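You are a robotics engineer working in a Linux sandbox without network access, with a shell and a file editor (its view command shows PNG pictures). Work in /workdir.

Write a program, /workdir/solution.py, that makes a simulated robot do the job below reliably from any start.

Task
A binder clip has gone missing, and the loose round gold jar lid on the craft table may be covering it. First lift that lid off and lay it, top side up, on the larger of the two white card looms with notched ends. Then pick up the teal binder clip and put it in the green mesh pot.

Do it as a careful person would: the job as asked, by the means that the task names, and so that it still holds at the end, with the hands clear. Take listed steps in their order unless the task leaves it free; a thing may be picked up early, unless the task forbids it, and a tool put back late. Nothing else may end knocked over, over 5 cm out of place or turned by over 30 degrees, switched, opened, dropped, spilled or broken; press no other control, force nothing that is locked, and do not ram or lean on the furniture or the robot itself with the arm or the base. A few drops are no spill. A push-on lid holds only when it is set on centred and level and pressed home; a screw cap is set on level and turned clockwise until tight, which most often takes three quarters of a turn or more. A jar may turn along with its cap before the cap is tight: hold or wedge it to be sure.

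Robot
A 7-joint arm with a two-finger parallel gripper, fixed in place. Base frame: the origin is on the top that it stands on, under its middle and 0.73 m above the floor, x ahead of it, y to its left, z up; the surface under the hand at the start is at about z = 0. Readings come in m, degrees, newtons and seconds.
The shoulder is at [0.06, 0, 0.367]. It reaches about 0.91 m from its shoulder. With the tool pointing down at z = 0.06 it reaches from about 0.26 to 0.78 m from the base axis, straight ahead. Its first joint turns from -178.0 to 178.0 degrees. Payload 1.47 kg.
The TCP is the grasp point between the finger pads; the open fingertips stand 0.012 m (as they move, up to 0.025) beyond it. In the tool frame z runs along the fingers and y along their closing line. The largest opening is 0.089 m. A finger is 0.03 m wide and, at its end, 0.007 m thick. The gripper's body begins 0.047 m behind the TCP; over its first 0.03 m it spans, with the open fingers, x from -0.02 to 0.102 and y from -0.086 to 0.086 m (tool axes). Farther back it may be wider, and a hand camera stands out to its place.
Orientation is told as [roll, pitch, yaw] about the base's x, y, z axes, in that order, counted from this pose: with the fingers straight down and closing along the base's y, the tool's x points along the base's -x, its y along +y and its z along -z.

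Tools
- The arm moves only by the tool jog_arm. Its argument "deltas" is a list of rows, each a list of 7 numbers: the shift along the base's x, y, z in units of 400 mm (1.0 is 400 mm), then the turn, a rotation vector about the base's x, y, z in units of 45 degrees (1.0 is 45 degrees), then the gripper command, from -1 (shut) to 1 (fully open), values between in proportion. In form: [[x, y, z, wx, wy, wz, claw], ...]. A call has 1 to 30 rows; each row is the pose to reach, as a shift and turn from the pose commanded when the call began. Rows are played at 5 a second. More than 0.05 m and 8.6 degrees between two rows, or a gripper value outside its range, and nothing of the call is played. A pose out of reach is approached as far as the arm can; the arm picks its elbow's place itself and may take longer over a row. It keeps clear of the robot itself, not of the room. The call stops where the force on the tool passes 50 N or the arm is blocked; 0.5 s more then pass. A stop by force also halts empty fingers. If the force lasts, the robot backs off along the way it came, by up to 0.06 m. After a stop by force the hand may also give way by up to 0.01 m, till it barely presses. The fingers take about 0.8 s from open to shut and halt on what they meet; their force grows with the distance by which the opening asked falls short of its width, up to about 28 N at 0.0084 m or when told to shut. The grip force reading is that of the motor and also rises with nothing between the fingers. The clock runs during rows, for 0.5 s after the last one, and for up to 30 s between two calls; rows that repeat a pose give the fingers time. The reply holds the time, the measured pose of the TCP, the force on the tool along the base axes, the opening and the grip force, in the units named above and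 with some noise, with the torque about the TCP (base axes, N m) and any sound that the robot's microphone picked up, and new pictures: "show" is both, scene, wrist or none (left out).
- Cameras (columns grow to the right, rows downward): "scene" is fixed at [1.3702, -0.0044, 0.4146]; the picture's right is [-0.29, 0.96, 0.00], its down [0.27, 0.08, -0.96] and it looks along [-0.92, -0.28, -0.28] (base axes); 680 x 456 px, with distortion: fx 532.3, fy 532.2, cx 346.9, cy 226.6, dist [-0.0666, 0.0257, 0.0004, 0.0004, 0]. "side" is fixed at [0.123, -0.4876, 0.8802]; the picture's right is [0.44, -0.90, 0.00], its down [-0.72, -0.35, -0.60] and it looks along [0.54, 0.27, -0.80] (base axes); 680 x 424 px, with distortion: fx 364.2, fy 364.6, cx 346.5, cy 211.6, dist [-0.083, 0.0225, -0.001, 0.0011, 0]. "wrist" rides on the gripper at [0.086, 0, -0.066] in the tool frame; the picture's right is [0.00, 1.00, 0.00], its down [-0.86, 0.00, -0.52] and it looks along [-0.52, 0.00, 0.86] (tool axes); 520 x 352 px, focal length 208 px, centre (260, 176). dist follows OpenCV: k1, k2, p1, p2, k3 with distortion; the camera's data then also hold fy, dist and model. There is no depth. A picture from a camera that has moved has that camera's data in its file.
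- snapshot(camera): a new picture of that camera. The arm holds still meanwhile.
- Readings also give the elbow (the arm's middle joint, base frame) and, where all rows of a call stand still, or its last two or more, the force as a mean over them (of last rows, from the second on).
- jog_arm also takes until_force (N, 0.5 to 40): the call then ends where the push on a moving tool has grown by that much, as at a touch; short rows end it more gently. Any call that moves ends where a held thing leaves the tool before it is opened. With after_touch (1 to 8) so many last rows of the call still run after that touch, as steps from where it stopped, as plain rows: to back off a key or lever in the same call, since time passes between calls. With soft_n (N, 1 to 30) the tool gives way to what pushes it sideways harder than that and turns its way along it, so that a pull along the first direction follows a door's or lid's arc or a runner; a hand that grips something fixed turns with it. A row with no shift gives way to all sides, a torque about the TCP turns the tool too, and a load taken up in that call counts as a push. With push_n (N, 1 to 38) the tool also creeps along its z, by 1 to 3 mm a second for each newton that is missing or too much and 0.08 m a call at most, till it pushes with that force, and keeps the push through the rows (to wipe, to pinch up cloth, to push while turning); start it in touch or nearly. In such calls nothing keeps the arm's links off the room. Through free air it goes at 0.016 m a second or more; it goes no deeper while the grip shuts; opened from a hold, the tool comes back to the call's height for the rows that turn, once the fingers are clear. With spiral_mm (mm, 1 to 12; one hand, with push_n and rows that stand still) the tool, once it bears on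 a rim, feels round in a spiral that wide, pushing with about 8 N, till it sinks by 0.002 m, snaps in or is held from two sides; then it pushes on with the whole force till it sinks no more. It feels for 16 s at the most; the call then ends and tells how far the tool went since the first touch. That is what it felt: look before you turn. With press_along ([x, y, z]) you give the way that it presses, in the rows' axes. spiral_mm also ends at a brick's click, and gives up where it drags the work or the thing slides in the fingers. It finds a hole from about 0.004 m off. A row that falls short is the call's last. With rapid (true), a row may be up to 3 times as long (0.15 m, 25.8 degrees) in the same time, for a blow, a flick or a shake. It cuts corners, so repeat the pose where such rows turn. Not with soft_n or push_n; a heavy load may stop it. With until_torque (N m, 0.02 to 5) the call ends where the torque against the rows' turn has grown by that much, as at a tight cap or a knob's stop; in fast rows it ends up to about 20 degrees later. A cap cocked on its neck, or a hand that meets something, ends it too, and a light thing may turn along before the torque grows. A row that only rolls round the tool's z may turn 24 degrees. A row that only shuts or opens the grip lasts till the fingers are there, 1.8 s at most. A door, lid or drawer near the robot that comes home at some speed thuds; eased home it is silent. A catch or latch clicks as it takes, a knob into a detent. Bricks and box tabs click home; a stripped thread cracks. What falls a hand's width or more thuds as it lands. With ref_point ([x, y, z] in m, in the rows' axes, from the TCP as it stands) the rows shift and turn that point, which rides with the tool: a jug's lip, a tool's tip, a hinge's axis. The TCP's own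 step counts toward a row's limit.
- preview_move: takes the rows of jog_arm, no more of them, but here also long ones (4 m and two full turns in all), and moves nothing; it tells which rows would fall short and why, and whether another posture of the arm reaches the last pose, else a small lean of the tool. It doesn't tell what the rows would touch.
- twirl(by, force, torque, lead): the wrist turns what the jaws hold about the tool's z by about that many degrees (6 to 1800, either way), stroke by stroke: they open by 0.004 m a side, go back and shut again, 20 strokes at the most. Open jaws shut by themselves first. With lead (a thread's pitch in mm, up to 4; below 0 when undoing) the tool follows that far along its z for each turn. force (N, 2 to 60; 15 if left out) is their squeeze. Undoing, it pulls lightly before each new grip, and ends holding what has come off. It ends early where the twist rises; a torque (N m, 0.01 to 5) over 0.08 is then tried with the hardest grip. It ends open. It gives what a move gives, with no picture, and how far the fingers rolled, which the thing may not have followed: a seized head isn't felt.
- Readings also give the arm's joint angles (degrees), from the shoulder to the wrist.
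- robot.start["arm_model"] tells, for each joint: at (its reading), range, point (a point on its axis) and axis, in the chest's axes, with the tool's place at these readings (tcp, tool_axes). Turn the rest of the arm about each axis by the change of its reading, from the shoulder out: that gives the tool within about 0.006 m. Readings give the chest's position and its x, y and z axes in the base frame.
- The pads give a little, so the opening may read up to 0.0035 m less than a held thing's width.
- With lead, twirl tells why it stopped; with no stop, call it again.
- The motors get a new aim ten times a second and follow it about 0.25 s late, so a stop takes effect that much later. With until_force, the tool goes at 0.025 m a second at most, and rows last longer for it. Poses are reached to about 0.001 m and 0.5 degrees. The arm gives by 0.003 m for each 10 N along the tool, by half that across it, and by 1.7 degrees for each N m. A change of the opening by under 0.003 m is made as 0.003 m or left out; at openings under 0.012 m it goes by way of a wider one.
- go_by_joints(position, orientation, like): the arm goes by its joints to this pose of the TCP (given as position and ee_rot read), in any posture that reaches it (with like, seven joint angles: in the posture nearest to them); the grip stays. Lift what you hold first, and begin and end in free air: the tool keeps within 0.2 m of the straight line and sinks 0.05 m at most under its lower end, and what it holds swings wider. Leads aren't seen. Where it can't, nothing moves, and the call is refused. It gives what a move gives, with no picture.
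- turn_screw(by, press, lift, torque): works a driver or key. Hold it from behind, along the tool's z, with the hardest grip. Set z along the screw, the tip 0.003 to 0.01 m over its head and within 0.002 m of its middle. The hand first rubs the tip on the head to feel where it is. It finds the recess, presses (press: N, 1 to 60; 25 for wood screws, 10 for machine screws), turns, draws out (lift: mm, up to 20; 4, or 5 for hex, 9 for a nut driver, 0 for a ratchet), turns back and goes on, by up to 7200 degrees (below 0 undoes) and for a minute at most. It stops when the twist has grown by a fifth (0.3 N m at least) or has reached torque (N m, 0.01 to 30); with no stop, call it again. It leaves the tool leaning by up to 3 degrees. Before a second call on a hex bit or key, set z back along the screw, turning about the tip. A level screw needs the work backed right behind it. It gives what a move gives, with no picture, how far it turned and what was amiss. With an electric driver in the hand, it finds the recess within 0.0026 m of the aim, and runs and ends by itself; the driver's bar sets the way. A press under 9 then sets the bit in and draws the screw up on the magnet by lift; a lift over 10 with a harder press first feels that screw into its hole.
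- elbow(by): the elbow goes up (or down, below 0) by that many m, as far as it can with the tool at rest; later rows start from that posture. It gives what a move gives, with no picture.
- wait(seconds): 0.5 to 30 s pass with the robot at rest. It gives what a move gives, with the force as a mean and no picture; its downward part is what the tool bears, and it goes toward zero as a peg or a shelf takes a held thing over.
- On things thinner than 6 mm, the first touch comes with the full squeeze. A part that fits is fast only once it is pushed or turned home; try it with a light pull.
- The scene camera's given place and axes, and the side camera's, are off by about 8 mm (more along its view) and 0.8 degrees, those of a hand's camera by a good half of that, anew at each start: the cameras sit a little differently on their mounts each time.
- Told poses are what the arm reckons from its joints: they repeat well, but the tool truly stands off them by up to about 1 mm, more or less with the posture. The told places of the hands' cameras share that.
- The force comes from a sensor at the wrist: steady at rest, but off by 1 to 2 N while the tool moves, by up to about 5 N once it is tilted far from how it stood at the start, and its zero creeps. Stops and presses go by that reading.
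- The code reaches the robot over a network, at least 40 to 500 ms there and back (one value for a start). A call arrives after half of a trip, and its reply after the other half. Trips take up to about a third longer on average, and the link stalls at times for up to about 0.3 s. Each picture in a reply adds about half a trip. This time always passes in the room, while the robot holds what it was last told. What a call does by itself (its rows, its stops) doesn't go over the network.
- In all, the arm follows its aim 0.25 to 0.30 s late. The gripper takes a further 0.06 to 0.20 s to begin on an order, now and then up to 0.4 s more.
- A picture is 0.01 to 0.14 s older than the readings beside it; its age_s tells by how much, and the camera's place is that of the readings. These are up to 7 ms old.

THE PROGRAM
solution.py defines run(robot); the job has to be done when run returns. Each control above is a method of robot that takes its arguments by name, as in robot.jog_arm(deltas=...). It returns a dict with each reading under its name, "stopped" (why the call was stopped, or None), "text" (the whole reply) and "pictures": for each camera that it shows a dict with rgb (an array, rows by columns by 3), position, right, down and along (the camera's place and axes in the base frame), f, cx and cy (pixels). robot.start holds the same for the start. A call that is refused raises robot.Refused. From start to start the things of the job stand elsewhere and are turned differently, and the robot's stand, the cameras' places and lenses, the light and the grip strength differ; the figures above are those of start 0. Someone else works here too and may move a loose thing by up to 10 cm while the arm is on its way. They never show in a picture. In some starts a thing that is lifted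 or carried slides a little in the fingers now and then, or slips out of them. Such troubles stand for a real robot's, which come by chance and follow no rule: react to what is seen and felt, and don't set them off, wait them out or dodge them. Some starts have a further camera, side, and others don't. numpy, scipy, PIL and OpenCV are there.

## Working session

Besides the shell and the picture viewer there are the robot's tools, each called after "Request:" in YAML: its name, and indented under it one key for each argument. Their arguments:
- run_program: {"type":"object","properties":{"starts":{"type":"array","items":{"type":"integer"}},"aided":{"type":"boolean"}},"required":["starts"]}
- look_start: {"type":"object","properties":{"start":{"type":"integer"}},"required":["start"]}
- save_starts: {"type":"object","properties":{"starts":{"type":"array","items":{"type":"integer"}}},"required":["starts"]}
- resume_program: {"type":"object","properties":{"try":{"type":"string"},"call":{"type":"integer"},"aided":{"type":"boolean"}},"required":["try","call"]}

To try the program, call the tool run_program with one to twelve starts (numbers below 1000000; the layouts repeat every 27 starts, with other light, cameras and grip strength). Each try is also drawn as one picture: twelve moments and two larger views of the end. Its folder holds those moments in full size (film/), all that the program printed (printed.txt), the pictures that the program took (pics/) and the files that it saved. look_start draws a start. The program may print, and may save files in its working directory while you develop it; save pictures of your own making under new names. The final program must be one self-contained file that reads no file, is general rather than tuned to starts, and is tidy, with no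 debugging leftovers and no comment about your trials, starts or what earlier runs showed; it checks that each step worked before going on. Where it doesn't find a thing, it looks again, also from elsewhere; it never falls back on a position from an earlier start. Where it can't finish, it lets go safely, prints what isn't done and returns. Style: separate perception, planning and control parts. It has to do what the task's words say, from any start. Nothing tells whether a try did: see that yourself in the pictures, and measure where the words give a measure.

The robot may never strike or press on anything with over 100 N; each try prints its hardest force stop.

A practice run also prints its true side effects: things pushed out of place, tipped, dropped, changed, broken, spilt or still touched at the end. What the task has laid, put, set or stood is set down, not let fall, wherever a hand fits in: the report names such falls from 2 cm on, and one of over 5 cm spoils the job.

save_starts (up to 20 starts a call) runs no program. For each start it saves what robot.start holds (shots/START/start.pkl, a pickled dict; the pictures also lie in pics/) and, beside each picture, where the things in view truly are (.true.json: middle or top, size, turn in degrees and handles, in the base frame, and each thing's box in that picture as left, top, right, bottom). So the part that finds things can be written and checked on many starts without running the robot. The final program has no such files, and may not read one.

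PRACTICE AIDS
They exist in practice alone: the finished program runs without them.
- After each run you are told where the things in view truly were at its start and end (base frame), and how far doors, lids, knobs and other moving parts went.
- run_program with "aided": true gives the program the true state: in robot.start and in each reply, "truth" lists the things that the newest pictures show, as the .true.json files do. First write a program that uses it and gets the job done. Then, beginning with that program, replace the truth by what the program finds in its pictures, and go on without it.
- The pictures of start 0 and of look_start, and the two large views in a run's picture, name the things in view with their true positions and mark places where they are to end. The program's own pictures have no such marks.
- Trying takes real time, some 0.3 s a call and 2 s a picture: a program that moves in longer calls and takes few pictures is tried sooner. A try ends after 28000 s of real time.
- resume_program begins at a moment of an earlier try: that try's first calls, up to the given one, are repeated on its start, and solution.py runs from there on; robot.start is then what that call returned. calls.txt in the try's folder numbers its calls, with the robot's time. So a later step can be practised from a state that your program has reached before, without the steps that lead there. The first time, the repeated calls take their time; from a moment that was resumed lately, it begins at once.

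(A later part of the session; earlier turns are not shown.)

View /workdir/v/a.png

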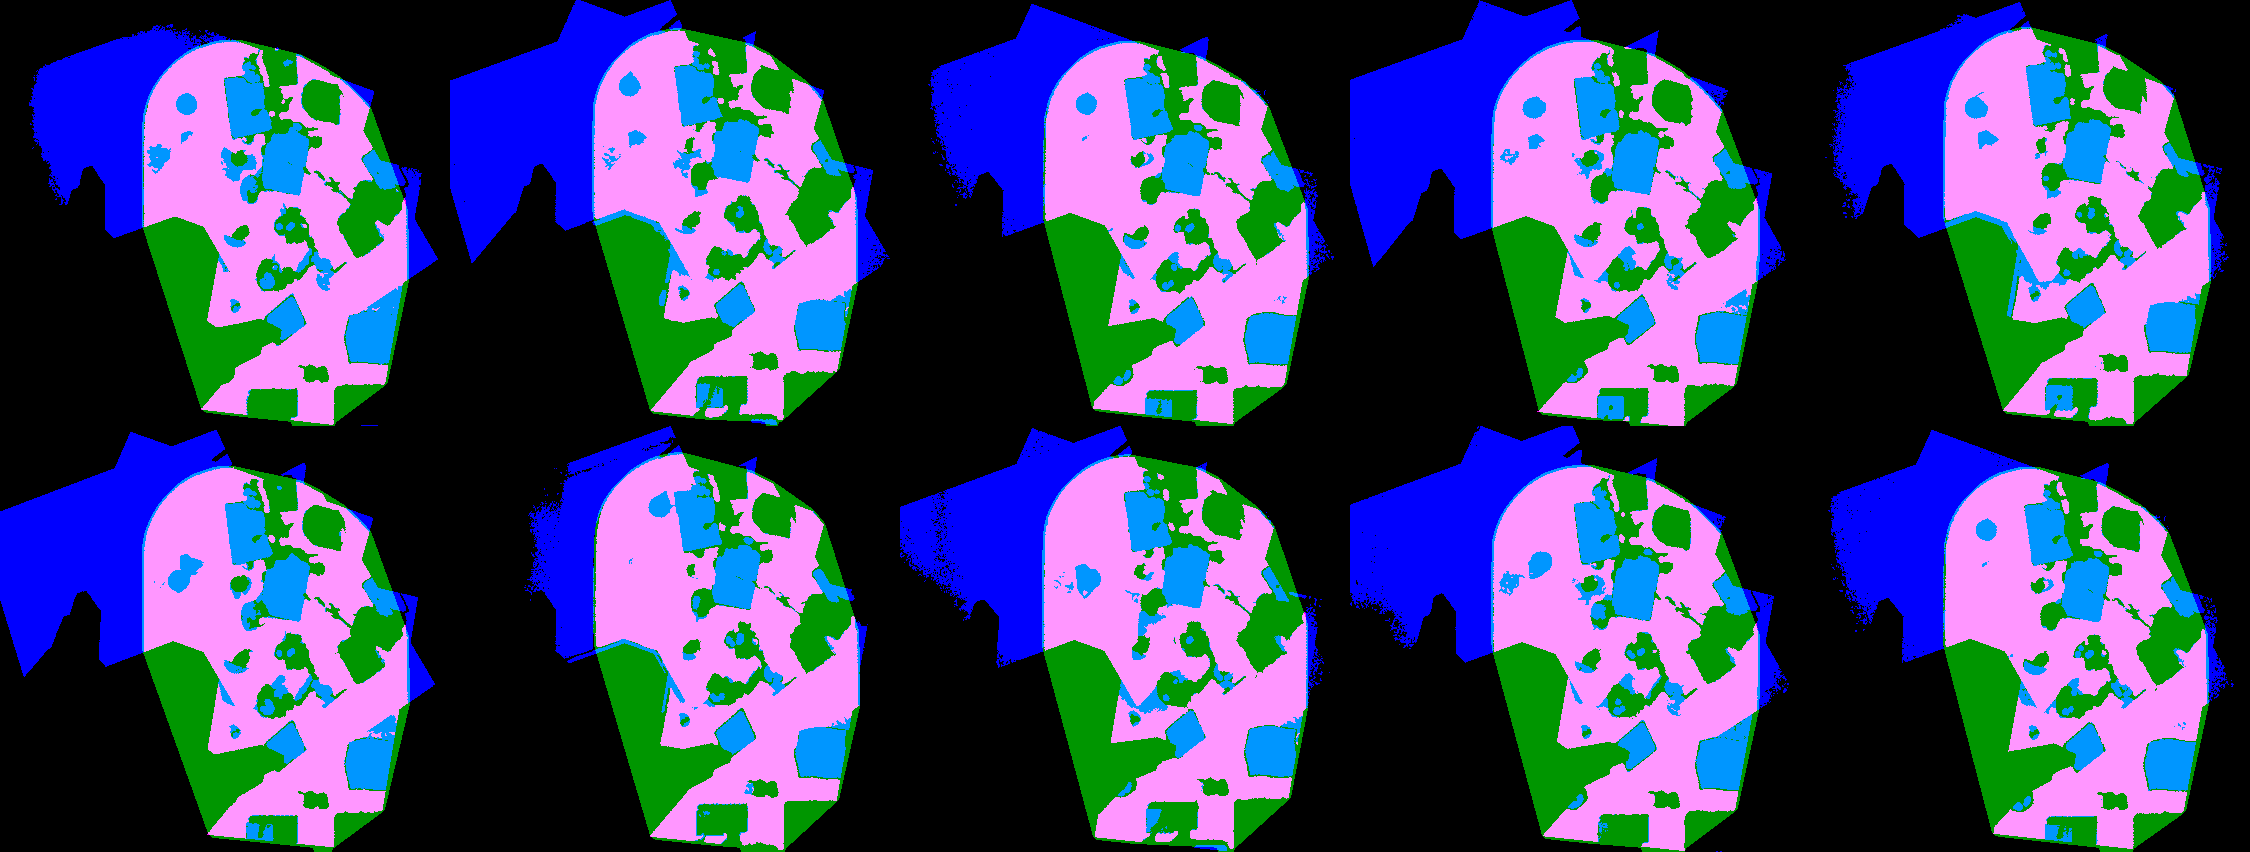

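```bash
cd /workdir && wc -l src/*.py && cat src/10_head.py && cat src/20_perception.py
```

```text
   88 src/10_head.py
  611 src/20_perception.py
  292 src/30_planning.py
  121 src/40_control.py
  352 src/50_job.py
 1464 total
"""Lay the gold jar lid on the large card loom, then put the teal binder clip in the mesh pot.

The file has four parts: perception (pictures to things), planning (things to poses and
paths), control (poses to arm calls) and the job, which runs the steps and checks each one.
Lengths are in metres and angles in degrees, in the robot's base frame.
"""
from contextlib import suppress
from dataclasses import dataclass

import cv2
import numpy as np
from scipy import ndimage, optimize, sparse
from scipy.sparse.csgraph import dijkstra
from scipy.spatial.transform import Rotation

UP = np.array([0.0, 0.0, 1.0])
TOOL_DOWN = np.diag([-1.0, 1.0, -1.0])

# The things of the job.
LID_RADIUS, LID_HEIGHT, LID_ROUNDING = 0.027, 0.015, 0.003
CLIP_WIDTH, CLIP_DEPTH, CLIP_HEIGHT, CLIP_HANDLE = 0.025, 0.0145, 0.010, 0.016
POT_RADIUS, POT_HEIGHT = 0.040, 0.098
LOOM_THICKNESS, LARGE_LOOM_MIN_AREA = 0.005, 0.026

# The hand, in the tool frame.
FULL_OPENING = 0.089
FINGER_HALF_WIDTH, FINGER_THICKNESS = 0.015, 0.007
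CAMERA_MOUNT = np.array([0.086, 0.0, -0.066])


def unit(v):
    return v / np.linalg.norm(v)


def flat(p):
    return np.array([p[0], p[1], 0.0])


def heading(angle):
    return np.array([np.cos(np.radians(angle)), np.sin(np.radians(angle)), 0.0])


def azimuth(v):
    return float(np.degrees(np.arctan2(v[1], v[0])))


def angle_between(a, b):
    return float(np.degrees(np.arccos(np.clip(unit(a) @ unit(b), -1.0, 1.0))))


def turn(axis, angle):
    return Rotation.from_rotvec(unit(axis) * angle, degrees=True).as_matrix()


def ring(centre, radius, normal=UP, count=72):
    a = unit(np.cross([0.0, 1.0, 0.01], normal))
    t = np.linspace(0, 2 * np.pi, count, endpoint=False)
    return centre + radius * (np.outer(np.cos(t), a) + np.outer(np.sin(t), np.cross(normal, a)))


def fingertip(opening):
    """How far the fingertips stand beyond the TCP: they swing forward on links as they shut."""
    return np.sqrt(0.055 ** 2 - (opening / 2 - 0.009) ** 2) - 0.030


def hand_parts(opening):
    """The hand as convex parts. Each is a pair of (x0, x1, y0, y1, z) cross-sections."""
    h, t, w = opening / 2, fingertip(opening), FINGER_HALF_WIDTH
    finger = [
        ((-w, w, h, h + FINGER_THICKNESS, t), (-w, w, h, h + FINGER_THICKNESS, t - 0.018)),
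        ((-w, w, h, h + 0.013, t - 0.018), (-w, w, h, h + 0.014, t - 0.036)),
        ((-w, w, h, h + 0.016, t - 0.036), (-w, w, h / 2, h + 0.037, t - 0.058)),
        ((-w, w, h / 2, h + 0.037, t - 0.058), (-w, w, 0.0, h / 2 + 0.064, -0.062)),
    ]
    mirrored = [tuple((x0, x1, -y1, -y0, z) for x0, x1, y0, y1, z in part) for part in finger]
    body = [
        ((-0.022, 0.022, -0.050, 0.050, -0.047), (-0.040, 0.040, -0.052, 0.052, -0.150)),
        ((-0.058, -0.025, -0.018, 0.018, -0.072), (-0.062, -0.025, -0.018, 0.018, -0.115)),
        ((-0.042, 0.042, -0.042, 0.042, -0.150), (-0.048, 0.048, -0.048, 0.048, -0.290)),
    ]
    camera = [((0.074, 0.104, -0.016, 0.016, -0.056), (0.040, 0.114, -0.016, 0.016, -0.095))]
    return finger + mirrored, body, camera


def part_corners(part):
    return np.array([(x, y, z) for x0, x1, y0, y1, z in part for x in (x0, x1) for y in (y0, y1)])


# ======================================================================================
# Perception
# ======================================================================================

WOOD_CHROMA = np.array([0.33, -0.49])       # ln(R/G), ln(B/G) of the table top in neutral light
DIRECTIONS = np.array([heading(a)[:2] for a in range(0, 360, 10)])


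def disc(radius):
    return cv2.getStructuringElement(cv2.MORPH_ELLIPSE, (2 * radius + 1, 2 * radius + 1))


def grow(mask, radius):
    return cv2.dilate(mask.astype(np.uint8), disc(radius)).astype(bool)


def shrink(mask, radius):
    return cv2.erode(mask.astype(np.uint8), disc(radius)).astype(bool)


def spread(seeds, allowed, steps):
    return ndimage.binary_dilation(seeds, disc(1), steps, mask=allowed)


def blobs(mask, min_pixels):
    count, labels, stats, _ = cv2.connectedComponentsWithStats(mask.astype(np.uint8))
    return [labels == i for i in range(1, count) if stats[i, cv2.CC_STAT_AREA] >= min_pixels]


def pixels_of(mask):
    return np.argwhere(mask)[:, ::-1].astype(float)


def hull_mask(shape, pixels):
    mask = np.zeros(shape, np.uint8)
    cv2.fillConvexPoly(mask, cv2.convexHull(np.clip(pixels, -9000, 9000).round().astype(np.int32)), 1)
    return mask.astype(bool)


def chroma_of(rgb):
    """ln(R/G), ln(B/G) and the green level of each pixel, lightly smoothed."""
    smooth = cv2.GaussianBlur(rgb.astype(np.float32), (0, 0), 0.7) + 2.0
    return np.log(smooth[..., 0] / smooth[..., 1]), np.log(smooth[..., 2] / smooth[..., 1]), smooth[..., 1]


def told_axes(picture):
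    return np.column_stack([picture["right"], picture["down"], picture["along"]])


class HandCamera:
    """The hand camera's place on the tool and its colour cast, both calibrated from pictures."""

    def __init__(self, picture, tcp, tool_axes):
        self.told_mount = tool_axes.T @ (picture["position"] - tcp)
        self.told_axes = tool_axes.T @ told_axes(picture)
        self.mount, self.axes = self.told_mount, self.told_axes
        self.cast = np.zeros(2)

    def calibrate(self, pictures, opening):
        """Use pictures of different places, all taken with the same wide opening."""
        self._find_cast(pictures)
        return self._find_mount(pictures, opening)

    def _find_cast(self, pictures):
        u, v, level = np.concatenate([np.reshape(chroma_of(p["rgb"]), (3, -1)) for p in pictures], axis=1)
        warm = np.column_stack([u, v])[(u - v > 0.45) & (v < -0.2) & (level > 50)]
        if len(warm):
            mode = np.median(warm, axis=0)
            for _ in range(5):
                distance = np.linalg.norm(warm - mode, axis=1)
                mode = warm[distance <= max(0.08, distance.min())].mean(axis=0)
            self.cast = mode - WOOD_CHROMA

    def _find_mount(self, pictures, opening):
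        """Shift and turn the camera until both fingertips project onto their silhouettes."""
        brightest = np.max([p["rgb"].max(axis=2) for p in pictures], axis=0).astype(np.float32)
        brightest = cv2.resize(brightest, None, fx=4, fy=4, interpolation=cv2.INTER_LINEAR)
        lens = pictures[0]

        def project(points, error):
            axes = self.told_axes @ Rotation.from_rotvec(error[3:]).as_matrix()
            local = (points - self.told_mount - error[:3]) @ axes
            return lens["f"] * local[:, :2] / local[:, 2:] + (lens["cx"] - 0.5, lens["cy"] - 0.5)

        tips = []
        for side in (-1, 1):
            h, t, w = opening / 2, fingertip(opening), FINGER_HALF_WIDTH
            corners = np.array([(w, side * (h + FINGER_THICKNESS), t), (w, side * (h + 0.0016), t),
                                (w - 0.001, side * h, t - 0.0008), (-w + 0.0012, side * h, t - 0.0012)])
            u, v = (4 * project(corners, np.zeros(6)).mean(axis=0)).astype(int)
            left, top = max(u - 240, 0), max(v - 240, 0)
            window = brightest[top:v + 240, left:u + 240]
            dark = window < np.mean(np.percentile(window, (10, 70)))
            parts = blobs(grow(shrink(dark, 6), 6), 3000)
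            if not parts:
                return False
            seen = (pixels_of(max(parts, key=lambda part: part[-1].sum())) + (left, top) + 0.5) / 4 - 0.5
            towards = np.array([(-side * np.sin(a), -np.cos(a)) for a in np.radians(np.arange(-30, 100, 10))])
            tips.append((corners, towards, (seen @ towards.T).max(axis=0)))

        def misfit(error):
            edges = [(project(c, error) @ towards.T).max(axis=0) - seen for c, towards, seen in tips]
            return np.concatenate(edges + [error[:3] / 0.005, error[3:] / (0.0015, 0.0015, 0.005)])

        fit = optimize.least_squares(misfit, np.zeros(6), x_scale=0.003)
        if np.abs(fit.fun[:-6]).max() > 2.0:
            return False
        self.mount = self.told_mount + fit.x[:3]
        self.axes = self.told_axes @ Rotation.from_rotvec(fit.x[3:]).as_matrix()
        return True


class View:
    """One picture of the hand camera: its geometry, and its pixels sorted by colour."""

    def __init__(self, picture, camera, opening):
        self.tool_axes = told_axes(picture) @ camera.told_axes.T
        self.tcp = picture["position"] - self.tool_axes @ camera.told_mount
        self.position = self.tcp + self.tool_axes @ camera.mount
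        self.axes = self.tool_axes @ camera.axes
        self.focal, self.middle = picture["f"], np.array([picture["cx"], picture["cy"]]) - 0.5
        self.shape = picture["rgb"].shape[:2]
        self.hidden = self._hand_mask(opening)
        self._sort_colours(picture["rgb"], camera.cast)

    def project(self, points):
        local = (np.asarray(points) - self.position) @ self.axes
        return self.focal * local[..., :2] / np.maximum(local[..., 2:], 0.004) + self.middle

    def on_plane(self, pixels, height):
        slope = (np.asarray(pixels) - self.middle) / self.focal
        rays = slope @ self.axes[:, :2].T + self.axes[:, 2]
        return self.position + rays * (height - self.position[2]) / np.minimum(rays[..., 2:], -1e-3)

    def sample(self, image, points, outside=0):
        pixels = self.project(points).astype(np.float32).reshape(-1, np.shape(points)[-2], 2)
        values = cv2.remap(image.astype(np.float32), pixels, None, cv2.INTER_LINEAR, borderValue=outside)
        return values.reshape(np.shape(points)[:-1])

    def shows(self, points):
        return self.sample(self.hidden, points, outside=1) < 0.5

    def silhouette(self, points):
        return hull_mask(self.shape, self.project(points))

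    def share(self, mask, points):
        """The part of a shape's visible silhouette that a mask covers."""
        visible = self.silhouette(points) & ~self.hidden
        return (mask & visible).sum() / max(visible.sum(), 1)

    def _hand_mask(self, opening):
        fingers, body, _ = hand_parts(opening)
        mask = np.zeros(self.shape, bool)
        for part in fingers + body[:1]:
            mask |= self.silhouette(self.tcp + part_corners(part) @ self.tool_axes.T)
        return grow(mask, 2)

    def _sort_colours(self, rgb, cast):
        u, v, level = chroma_of(rgb)
        u, v = u - cast[0], v - cast[1]
        usable = ~self.hidden & (level > 22)
        self.brightness = np.log(level)
        fine = self.brightness - cv2.GaussianBlur(self.brightness, (0, 0), 2.0)
        self.smooth = cv2.GaussianBlur(np.abs(fine), (0, 0), 1.5) < 0.022
        self.detail = np.minimum(np.abs(fine), 0.08)
        self.dazzled = usable & (rgb[..., :2].min(axis=2) > 246)
        self.glint = usable & (level > 1.2 * cv2.medianBlur(np.clip(level, 0, 255).astype(np.uint8), 15))

        warmth = (u * WOOD_CHROMA[0] + v * WOOD_CHROMA[1]) / (WOOD_CHROMA @ WOOD_CHROMA)
        yellowness = -v - 1.5 * u
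        wood = usable & (np.abs(yellowness) < 0.17) & (warmth > 0.2) & (warmth < 1.5)
        light = level / (np.median(level[wood]) if wood.sum() > 2000 else 120.0)
        self.table = wood & grow(shrink(wood & self.smooth & (light > 0.45), 1), 4)
        self.surely_table = self.table & (warmth > 0.7)
        self.white = usable & (np.hypot(u, v) < 0.13) & (light > 0.95)
        self.card = self.white & grow(shrink(self.white & self.smooth, 1), 5)

        gold = usable & (yellowness > 0.2) & (u > -0.02) & (v < -0.33)
        gold |= usable & (v < -0.16) & (u < -0.38 * v) & (u > -0.04) & grow(shrink(gold, 2), 8)
        overexposed = self.dazzled.sum() > 3000
        self.gold = gold if overexposed else gold | spread(shrink(gold, 2), gold | self.dazzled, 30)

        self.pure_teal = usable & (u < -0.16) & (u > -1.0) & (v > 0.45 * u) & (v < -0.3 * u) & (light > 0.45)
        tinted = usable & (u < -0.06) & (v > -0.33) & (v < 0.05 - 0.3 * u) & (light > 0.35)
        seeds = cv2.blur(self.pure_teal.astype(np.float32), (3, 3)) > 0.5
        self.teal = spread(seeds, tinted | self.glint & (u < 0.02), 9)
        self.green = usable & (u < -0.17) & (v < 0.55 * u) & (v > 1.9 * u) & ~self.teal
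        self.dull_teal = ~self.hidden & (u < 0.05) & (v < 0.05 - 0.3 * u) & (u + v < -0.12) & (light < 0.8)
        self.dark = ~self.hidden & (light < 0.3)


class Outline:
    """The convex outline of a blob: how far it reaches in each direction of the picture."""

    def __init__(self, view, blob, glare=False):
        self.view, self.blob = view, blob
        pixels = pixels_of(blob & ~shrink(blob, 1))
        reach = pixels @ DIRECTIONS.T
        self.reach = reach.max(axis=0) + 0.3
        blocked = grow(np.pad(view.hidden[1:-1, 1:-1], 1, constant_values=True) | glare & ~blob, 2)
        at_block = blocked[pixels[:, 1].astype(int), pixels[:, 0].astype(int)]
        self.whole = ~((reach > self.reach - 1.5) & at_block[:, None]).any(axis=0)
        self.middle = pixels_of(blob).mean(axis=0)

    def misfit(self, inner, outer, blur):
        """Pixels by which the outline leaves the band between two sets of model points."""
        least, most = ((self.view.project(p) @ DIRECTIONS.T).max(axis=0) + blur for p in (inner, outer))
        return np.maximum(self.reach - most, 0) - np.maximum(least - self.reach, 0) * self.whole


def fit_shape(outlines, shape, guess, leeway, loss="soft_l1"):
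    """Fit shape(parameters) -> (inner, outer) points to outlines. Gives parameters and misfit in m."""
    middle = shape(np.array(guess))[1].mean(axis=0)
    pixel = np.array([np.linalg.norm(middle - o.view.position) / o.view.focal for o in outlines])
    noise = np.maximum(pixel, 0.0009)
    guess, leeway = np.append(guess, 0.0), np.append(leeway, 0.25)

    def misfit(steps):
        values = guess + steps * leeway
        inner, outer = shape(values[:-1])
        edges = np.array([o.misfit(inner, outer, values[-1]) for o in outlines])
        return np.append(edges * (pixel / noise)[:, None], steps)

    fit = optimize.least_squares(misfit, np.zeros(len(guess)), loss=loss, max_nfev=40)
    errors = np.abs(fit.fun[:-len(guess)]).reshape(len(outlines), -1).mean(axis=1)
    return (guess + fit.x * leeway)[:-1], float(np.max(errors * noise))


def top_outline(view, blob, height):
    """Centre, long side, short side and heading of the long side, of a blob lying at a height."""
    points = view.on_plane(pixels_of(blob), height)[:, :2]
    (x, y), (a, b), angle = cv2.minAreaRect(1000 * points.astype(np.float32))
    return np.array([x / 1000, y / 1000, height]), max(a, b) / 1000, min(a, b) / 1000, angle + 90 * (b > a)


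def solidity(blob):
    return blob.sum() / hull_mask(blob.shape, pixels_of(blob)).sum()


@dataclass
class Lid:
    NAME, LIKENESS, HELD_WIDTHS = "lid", 0.5, (2 * LID_RADIUS - 0.008, 2 * LID_RADIUS + 0.005)

    centre: np.ndarray
    normal: np.ndarray
    misfit: float = 0.0
< truncated lines 342-374 >
....points()),
                                   [near[0], near[1], 0.012, 0, 0], [0.03, 0.03, 0.008, 0.4, 0.4])
        lid = lid_at(values)
        lid.misfit = misfit
        return lid if misfit < 0.0013 and -0.002 < lid.centre[2] < 0.06 else None


@dataclass
class Pot:
    NAME, LIKENESS = "pot", 0.6

    centre: np.ndarray
    misfit: float = 0.0

    @property
    def mouth(self):
        return flat(self.centre) + POT_HEIGHT * UP

    def points(self):
        return np.vstack([ring(self.mouth, POT_RADIUS), ring(flat(self.centre), POT_RADIUS)])

    @staticmethod
    def candidates(view):
        hulls = [hull_mask(view.shape, pixels_of(part)) for part in blobs(grow(view.green, 3), 300)]
        for joined in blobs(np.any(hulls, axis=0), 300) if hulls else []:
            blob = joined & view.green
            centre, long, short, _ = top_outline(view, blob, POT_HEIGHT / 2)
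            if blob.sum() > 120 and 0.06 < long < 0.3 and short > 0.05:
                yield centre, Outline(view, blob)

    @staticmethod
    def fit(outlines, near):
        def whole(p):
            points = Pot(np.append(p, 0.0)).points()
            return points, points

        def without_thin_rim(p):
            return ring(np.append(p, 0.0), 0.9 * POT_RADIUS), whole(p)[0]

        place, misfit = fit_shape(outlines, without_thin_rim, near[:2], [0.1, 0.1])
        if misfit > 0.002:
            return None
        place, _ = fit_shape(outlines, whole, place, [0.005, 0.005], loss="arctan")
        return Pot(np.append(place, POT_HEIGHT / 2), misfit)

    def likeness(self, view):
        """Near 1 for a pot: there is green all round its rim."""
        rim = ring(self.mouth, POT_RADIUS - 0.001)
        shown = view.shows(rim)
        return float((view.sample(grow(view.green, 3), rim) * shown).sum() / max(shown.sum(), 0.6 * len(rim)))

    def gap(self, points):
        """How far points stay from the pot, taken as a solid."""
        beside = np.linalg.norm((points - self.centre)[..., :2], axis=-1) - POT_RADIUS
        return np.maximum(beside, points[..., 2] - POT_HEIGHT)

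    def hides(self, point, camera):
        return self.gap(np.linspace(point, camera, 40)).min() < 0.012

    def stands_in(self, view):
        return view.share(view.green | view.teal, ring(flat(self.centre), POT_RADIUS)) > 0.7

    def holds_clip(self, view):
        """Whether a clip's worth of teal shows on the pot's floor."""
        floor = ring(flat(self.centre) + 0.012 * UP, POT_RADIUS - 0.003)
        inside = view.silhouette(floor)
        return max((b.sum() for b in blobs(view.pure_teal & inside, 1)), default=0) > 0.015 * inside.sum()


@dataclass
class Clip:
    NAME, LIKENESS, HELD_WIDTHS = "binder clip", 0.65, (0.0015, 0.038)

    centre: np.ndarray          # of the wedge-shaped body
    yaw: float                  # heading from the jaws to the handles
    misfit: float = 0.0

    @property
    def base(self):
        return self.centre[2] - CLIP_HEIGHT / 2

    def _points(self, profile):
        back, across = heading(self.yaw), heading(self.yaw + 90)
        return np.array([self.centre + a * back + side * w * across + (z - CLIP_HEIGHT / 2) * UP
                         for a, w, z in profile for side in (-1, 1)])

    def points(self):
        d, w = CLIP_DEPTH / 2, CLIP_WIDTH / 2
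        return self._points([(-d, w, 0.0), (-d, w, 0.0025), (d - 0.003, w, CLIP_HEIGHT), (d, w, 0.0)])

    def handles(self):
        """The tips of the two wire handles: one lies on the table and one slopes upward."""
        tip = CLIP_DEPTH / 2 + CLIP_HANDLE
        return self._points([(tip, 0.006, 0.0), (tip - 0.006, 0.006, 2 * CLIP_HEIGHT)])

    def extent(self):
        return np.vstack([self.points(), self.handles()])

    def likeness(self, view):
        """Near 1 for a clip: teal fills its body and ends at its edges, and it is even across its width."""
        body = view.silhouette(self.points())
        around = grow(body, 6) & ~view.hidden
        overlap = (view.teal & body).sum() / max(((view.teal | body) & around).sum(), 1)
        across, back = np.meshgrid(np.arange(-0.009, 0.0095, 0.001), np.arange(-0.004, 0.0045, 0.002))
        top = self.centre + across[..., None] * heading(self.yaw + 90) + back[..., None] * heading(self.yaw)
        roughness = np.median(np.abs(np.diff(view.sample(view.brightness, top), axis=1)))
        return overlap - 10 * max(roughness - 0.01, 0.0)

    @staticmethod
    def shows_at(view, points):
        return ((view.teal | view.dull_teal) & grow(view.silhouette(points), 12)).sum() > 40

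    def handle_evidence(self, view):
        """How much fine detail shows where the handles should be."""
        tips, body = self.handles(), np.array([self.centre])
        place = view.silhouette(np.vstack([tips, (tips + body) / 2])) & ~view.hidden
        place &= ~grow(view.silhouette(self.points()), 3)
        return float(view.detail[place].mean()) if place.any() else 0.02

    @staticmethod
    def candidates(view):
        for joined in blobs(grow(view.teal, 2), 60):
            blob = joined & view.teal
            centre, long, short, _ = top_outline(view, blob, CLIP_HEIGHT / 2)
            beside_green = (view.green & grow(blob, 4)).sum() > 1.2 * blob.sum()
            if 0.012 < long < 0.042 and 0.006 < short < 0.028 and solidity(blob) > 0.5 and not beside_green:
                yield centre, Outline(view, blob)

    @staticmethod
    def fit(outlines, near):
        def shape(p):
            points = Clip(p[:3], p[3]).points()
            return points, points

        width_heading = top_outline(outlines[-1].view, outlines[-1].blob, CLIP_HEIGHT / 2)[3]
        fits = [fit_shape(outlines, shape, [near[0], near[1], CLIP_HEIGHT / 2, width_heading + side],
                          [0.03, 0.03, 0.004, 30.0]) for side in (-90, 90)]
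        clips = [Clip(values[:3], values[3], misfit) for values, misfit in fits]
        clip = max(clips, key=lambda c: np.mean([c.handle_evidence(o.view) for o in outlines]) - 20 * c.misfit)
        return clip if clip.misfit < 0.002 and -0.012 < clip.centre[2] < 0.08 else None


@dataclass
class TumbledClip:
    """The clip on its end or askew, when it shows as little more than a dark greenish speck."""
    NAME, LIKENESS, HELD_WIDTHS = Clip.NAME, 0.7, Clip.HELD_WIDTHS

    centre: np.ndarray
    misfit: float = 0.0

    def points(self, radius=CLIP_WIDTH / 2):
        return np.vstack([ring(flat(self.centre) + z * UP, radius, count=12) for z in (0.0, CLIP_WIDTH)])

    def extent(self):
        return self.points(CLIP_DEPTH / 2 + CLIP_HANDLE)

    def likeness(self, view):
        """Near 1 for a speck that stands on its own."""
        body = view.silhouette(self.points())
        around = grow(body, 5) & ~body & ~view.hidden
        return (around & (view.table | view.white | view.green)).sum() / max(around.sum(), 1)

    @staticmethod
    def candidates(view):
        tinted = view.teal | view.dull_teal
        for joined in blobs(grow(tinted | view.dark, 1), 60):
            blob = joined & (tinted | view.dark)
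            centre, long, short, _ = top_outline(view, blob, CLIP_WIDTH / 2)
            if 0.007 < long < 0.036 and short > 0.004 and (blob & tinted).sum() > 0.1 * blob.sum():
                yield centre, Outline(view, blob)

    @staticmethod
    def fit(outlines, near):
        places = np.array([top_outline(o.view, o.blob, near[2])[0] for o in outlines])
        clip = TumbledClip(places.mean(axis=0), np.linalg.norm(places - places.mean(axis=0), axis=1).max())
        return clip if clip.misfit < 0.008 else None


@dataclass
class Loom:
    centre: np.ndarray
    yaw: float
    size: np.ndarray            # along and across the yaw
    notches: float = 0.0        # strength of the regular ripple along its most rippled side

    @property
    def area(self):
        return float(np.prod(self.size))

    @property
    def is_large(self):
        return LARGE_LOOM_MIN_AREA < self.area < 3 * LARGE_LOOM_MIN_AREA and self.size.min() > 0.12

    @property
    def axes(self):
        return np.column_stack([heading(self.yaw), heading(self.yaw + 90)])

    def margin(self, points):
        """How far points lie inside its edges."""
        return (self.size / 2 - np.abs((points - self.centre) @ self.axes)).min(axis=-1)

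    def ends(self):
        """The middles of the two short sides, the one nearer to the robot first."""
        half = self.axes[:, np.argmax(self.size)] * self.size.max() / 2
        return sorted((self.centre - half, self.centre + half), key=np.linalg.norm)

    def carries(self, lid):
        return self.margin(lid.centre) > LID_RADIUS and lid.tilt < 30 and lid.centre[2] < 0.025

    def free_spot(self, view, lid):
        """A place near its middle with room for the lid, clear of its edges and of what lies on it."""
        a, b = np.meshgrid(*(np.arange(-s / 2, s / 2, 0.002) for s in self.size))
        points = self.centre + np.stack([a, b], axis=-1) @ self.axes.T
        clear = view.sample(view.white & view.smooth | grow(view.silhouette(lid.points()), 6), points) > 0.5
        room = 0.002 * ndimage.distance_transform_edt(np.pad(shrink(grow(clear, 1), 1), 1))[1:-1, 1:-1]
        score = np.minimum(room, LID_RADIUS + 0.012) - 0.1 * np.hypot(a, b)
        score -= self.margin(points) < LID_RADIUS + 0.015
        return points.reshape(-1, 3)[np.argmax(score)]

    @staticmethod
    def cards(view):
        """Every white rectangular card that a view shows, notched or not."""
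        joined = shrink(grow(view.card, 3), 3)
        cards = [Loom._fit(view, blob) for blob in blobs(grow(shrink(joined, 4), 4), 700)]
        return [card for card in cards if card]

    @staticmethod
    def _fit(view, blob):
        rim = blob & ~shrink(blob, 1)
        points = view.on_plane(pixels_of(rim), LOOM_THICKNESS)
        middle = points.mean(axis=0)
        steps = np.arange(-0.3, 0.3, 0.001)

        def profile(angle):
            counts = np.histogram((points - middle) @ heading(angle), np.append(steps, 0.3) - 0.0005)[0]
            return ndimage.gaussian_filter1d(counts.astype(float), 1.5)

        yaw = max(np.arange(0, 90, 0.5), key=lambda a: (profile(a) ** 2 + profile(a + 90) ** 2).sum())
        sides = np.array([[steps[np.argmax(profile(a) * (sign * steps > 0.02))] for sign in (-1, 1)]
                          for a in (yaw, yaw + 90)])
        loom = Loom(middle, yaw, sides[:, 1] - sides[:, 0])
        loom.centre = middle + loom.axes @ sides.mean(axis=1)
        if loom.size.min() < 0.06 or np.hypot(*loom.centre[:2]) > 1.0:
            return None
        loom.notches = max(loom._ripple(view, axis, sign, inset) for axis in (0, 1) for sign in (-1, 1)
                           for inset in (-0.001, 0.001, 0.003))
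        return loom

    def _ripple(self, view, axis, sign, inset):
        along = np.arange(-0.5, 0.5, 0.001 / self.size[1 - axis]) * self.size[1 - axis]
        line = (self.centre + sign * (self.size[axis] / 2 - inset) * self.axes[:, axis]
                + np.outer(along, self.axes[:, 1 - axis]))
        level = view.sample(view.brightness, line)
        ripple = np.clip(level - ndimage.gaussian_filter1d(level, 5), -0.08, 0.08) * view.shows(line)
        waves = np.exp(2j * np.pi * np.outer(np.arange(60, 160), along))
        strength = 2 * np.abs(waves @ ripple) / len(along)
        return strength.max() - 2 * np.median(strength)


def find_all(kind, view):
    """Every thing of a kind that one view shows, the best fitting first."""
    things = [kind.fit([outline], centre) for centre, outline in kind.candidates(view)]
    return sorted((t for t in things if t and np.hypot(*t.centre[:2]) < 1.15), key=lambda t: t.misfit)


def measure(kind, views, near, radius):
    """The thing of a kind closest to a place, fitted to all these views at once."""
    outlines = []
    for view in views:
        found = [(np.linalg.norm((c - near)[:2]), c, o) for c, o in kind.candidates(view)]
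        distance, centre, outline = min(found, key=lambda f: f[0], default=(np.inf, None, None))
        if distance > radius:
            return None
        outlines.append(outline)
    return kind.fit(outlines, centre)


class Terrain:
    """A map of the table top: where it is bare, and about how high the things on it stand."""

    CELL, TALLEST = 0.004, 0.07
    UNSEEN, TABLE, CARD, THING = range(4)

    def __init__(self):
        self.corner = np.array([-0.6, -1.1])
        x, y = np.meshgrid(np.arange(-0.6, 1.1, self.CELL), np.arange(-1.1, 0.7, self.CELL), indexing="ij")
        self.points = np.stack([x, y, 0 * x], axis=-1)
        self.kind = np.full(x.shape, self.UNSEEN, np.uint8)
        self.wood = np.zeros(x.shape, bool)
        self.once_clear = np.zeros(x.shape, bool)
        self.pot = None

    def add(self, view, target=None):
        """Enter a view. The target's outline, given as points, is entered as bare table."""
        kind = np.select([view.hidden, view.table, view.card], [self.UNSEEN, self.TABLE, self.CARD], self.THING)
        if target is not None:
            kind[grow(view.silhouette(target), 4) & ~view.hidden] = self.TABLE
        behind_pot = grow(view.silhouette(self.pot.points()), 3) if self.pot else False
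        self.wood |= view.sample(view.surely_table, self.points) > 0.5
        self.once_clear |= view.sample(np.isin(kind, (self.TABLE, self.CARD)) | behind_pot, self.points) > 0.5
        kind[behind_pot] = self.UNSEEN
        pixels = view.project(self.points).astype(np.float32)
        seen = cv2.remap(kind.astype(np.uint8), pixels, None, cv2.INTER_NEAREST, borderValue=self.UNSEEN)
        steep = np.linalg.norm((self.points - view.position)[..., :2], axis=-1) < 0.85 * view.position[2]
        fresh = (seen != self.UNSEEN) & (steep | (self.kind == self.UNSEEN))
        self.kind[fresh] = seen[fresh]

    @property
    def top(self):
        """The cells that lie within the table's edge."""
        parts = blobs(grow(shrink(self.wood, 2), 8), 1000)
        return shrink(hull_mask(self.wood.shape, pixels_of(max(parts, key=np.sum))), 4) if parts else ~self.wood

    def is_on_table(self, points):
        return bool(self.top[self.cells(np.asarray(points))].all())

    def was_clear(self, place):
        return self.once_clear[self.cells(ring(place, 0.006))].mean() > 0.7

    @property
    def cluttered(self):
        return np.isin(self.kind, (self.THING, self.UNSEEN))

    def heights(self):
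        """Loose things are taken to be as high as they are wide. The pot is not in this map."""
        heights = np.where(self.kind == self.TABLE, 0.0, LOOM_THICKNESS)
        for radius in range(1, 10):
            heights[grow(shrink(self.cluttered, radius), radius)] = min(2 * radius * self.CELL, self.TALLEST)
        return heights

    def cells(self, points):
        index = np.round((points[..., :2] - self.corner) / self.CELL).astype(int)
        return tuple(np.moveaxis(np.clip(index, 0, np.array(self.kind.shape) - 1), -1, 0))
```

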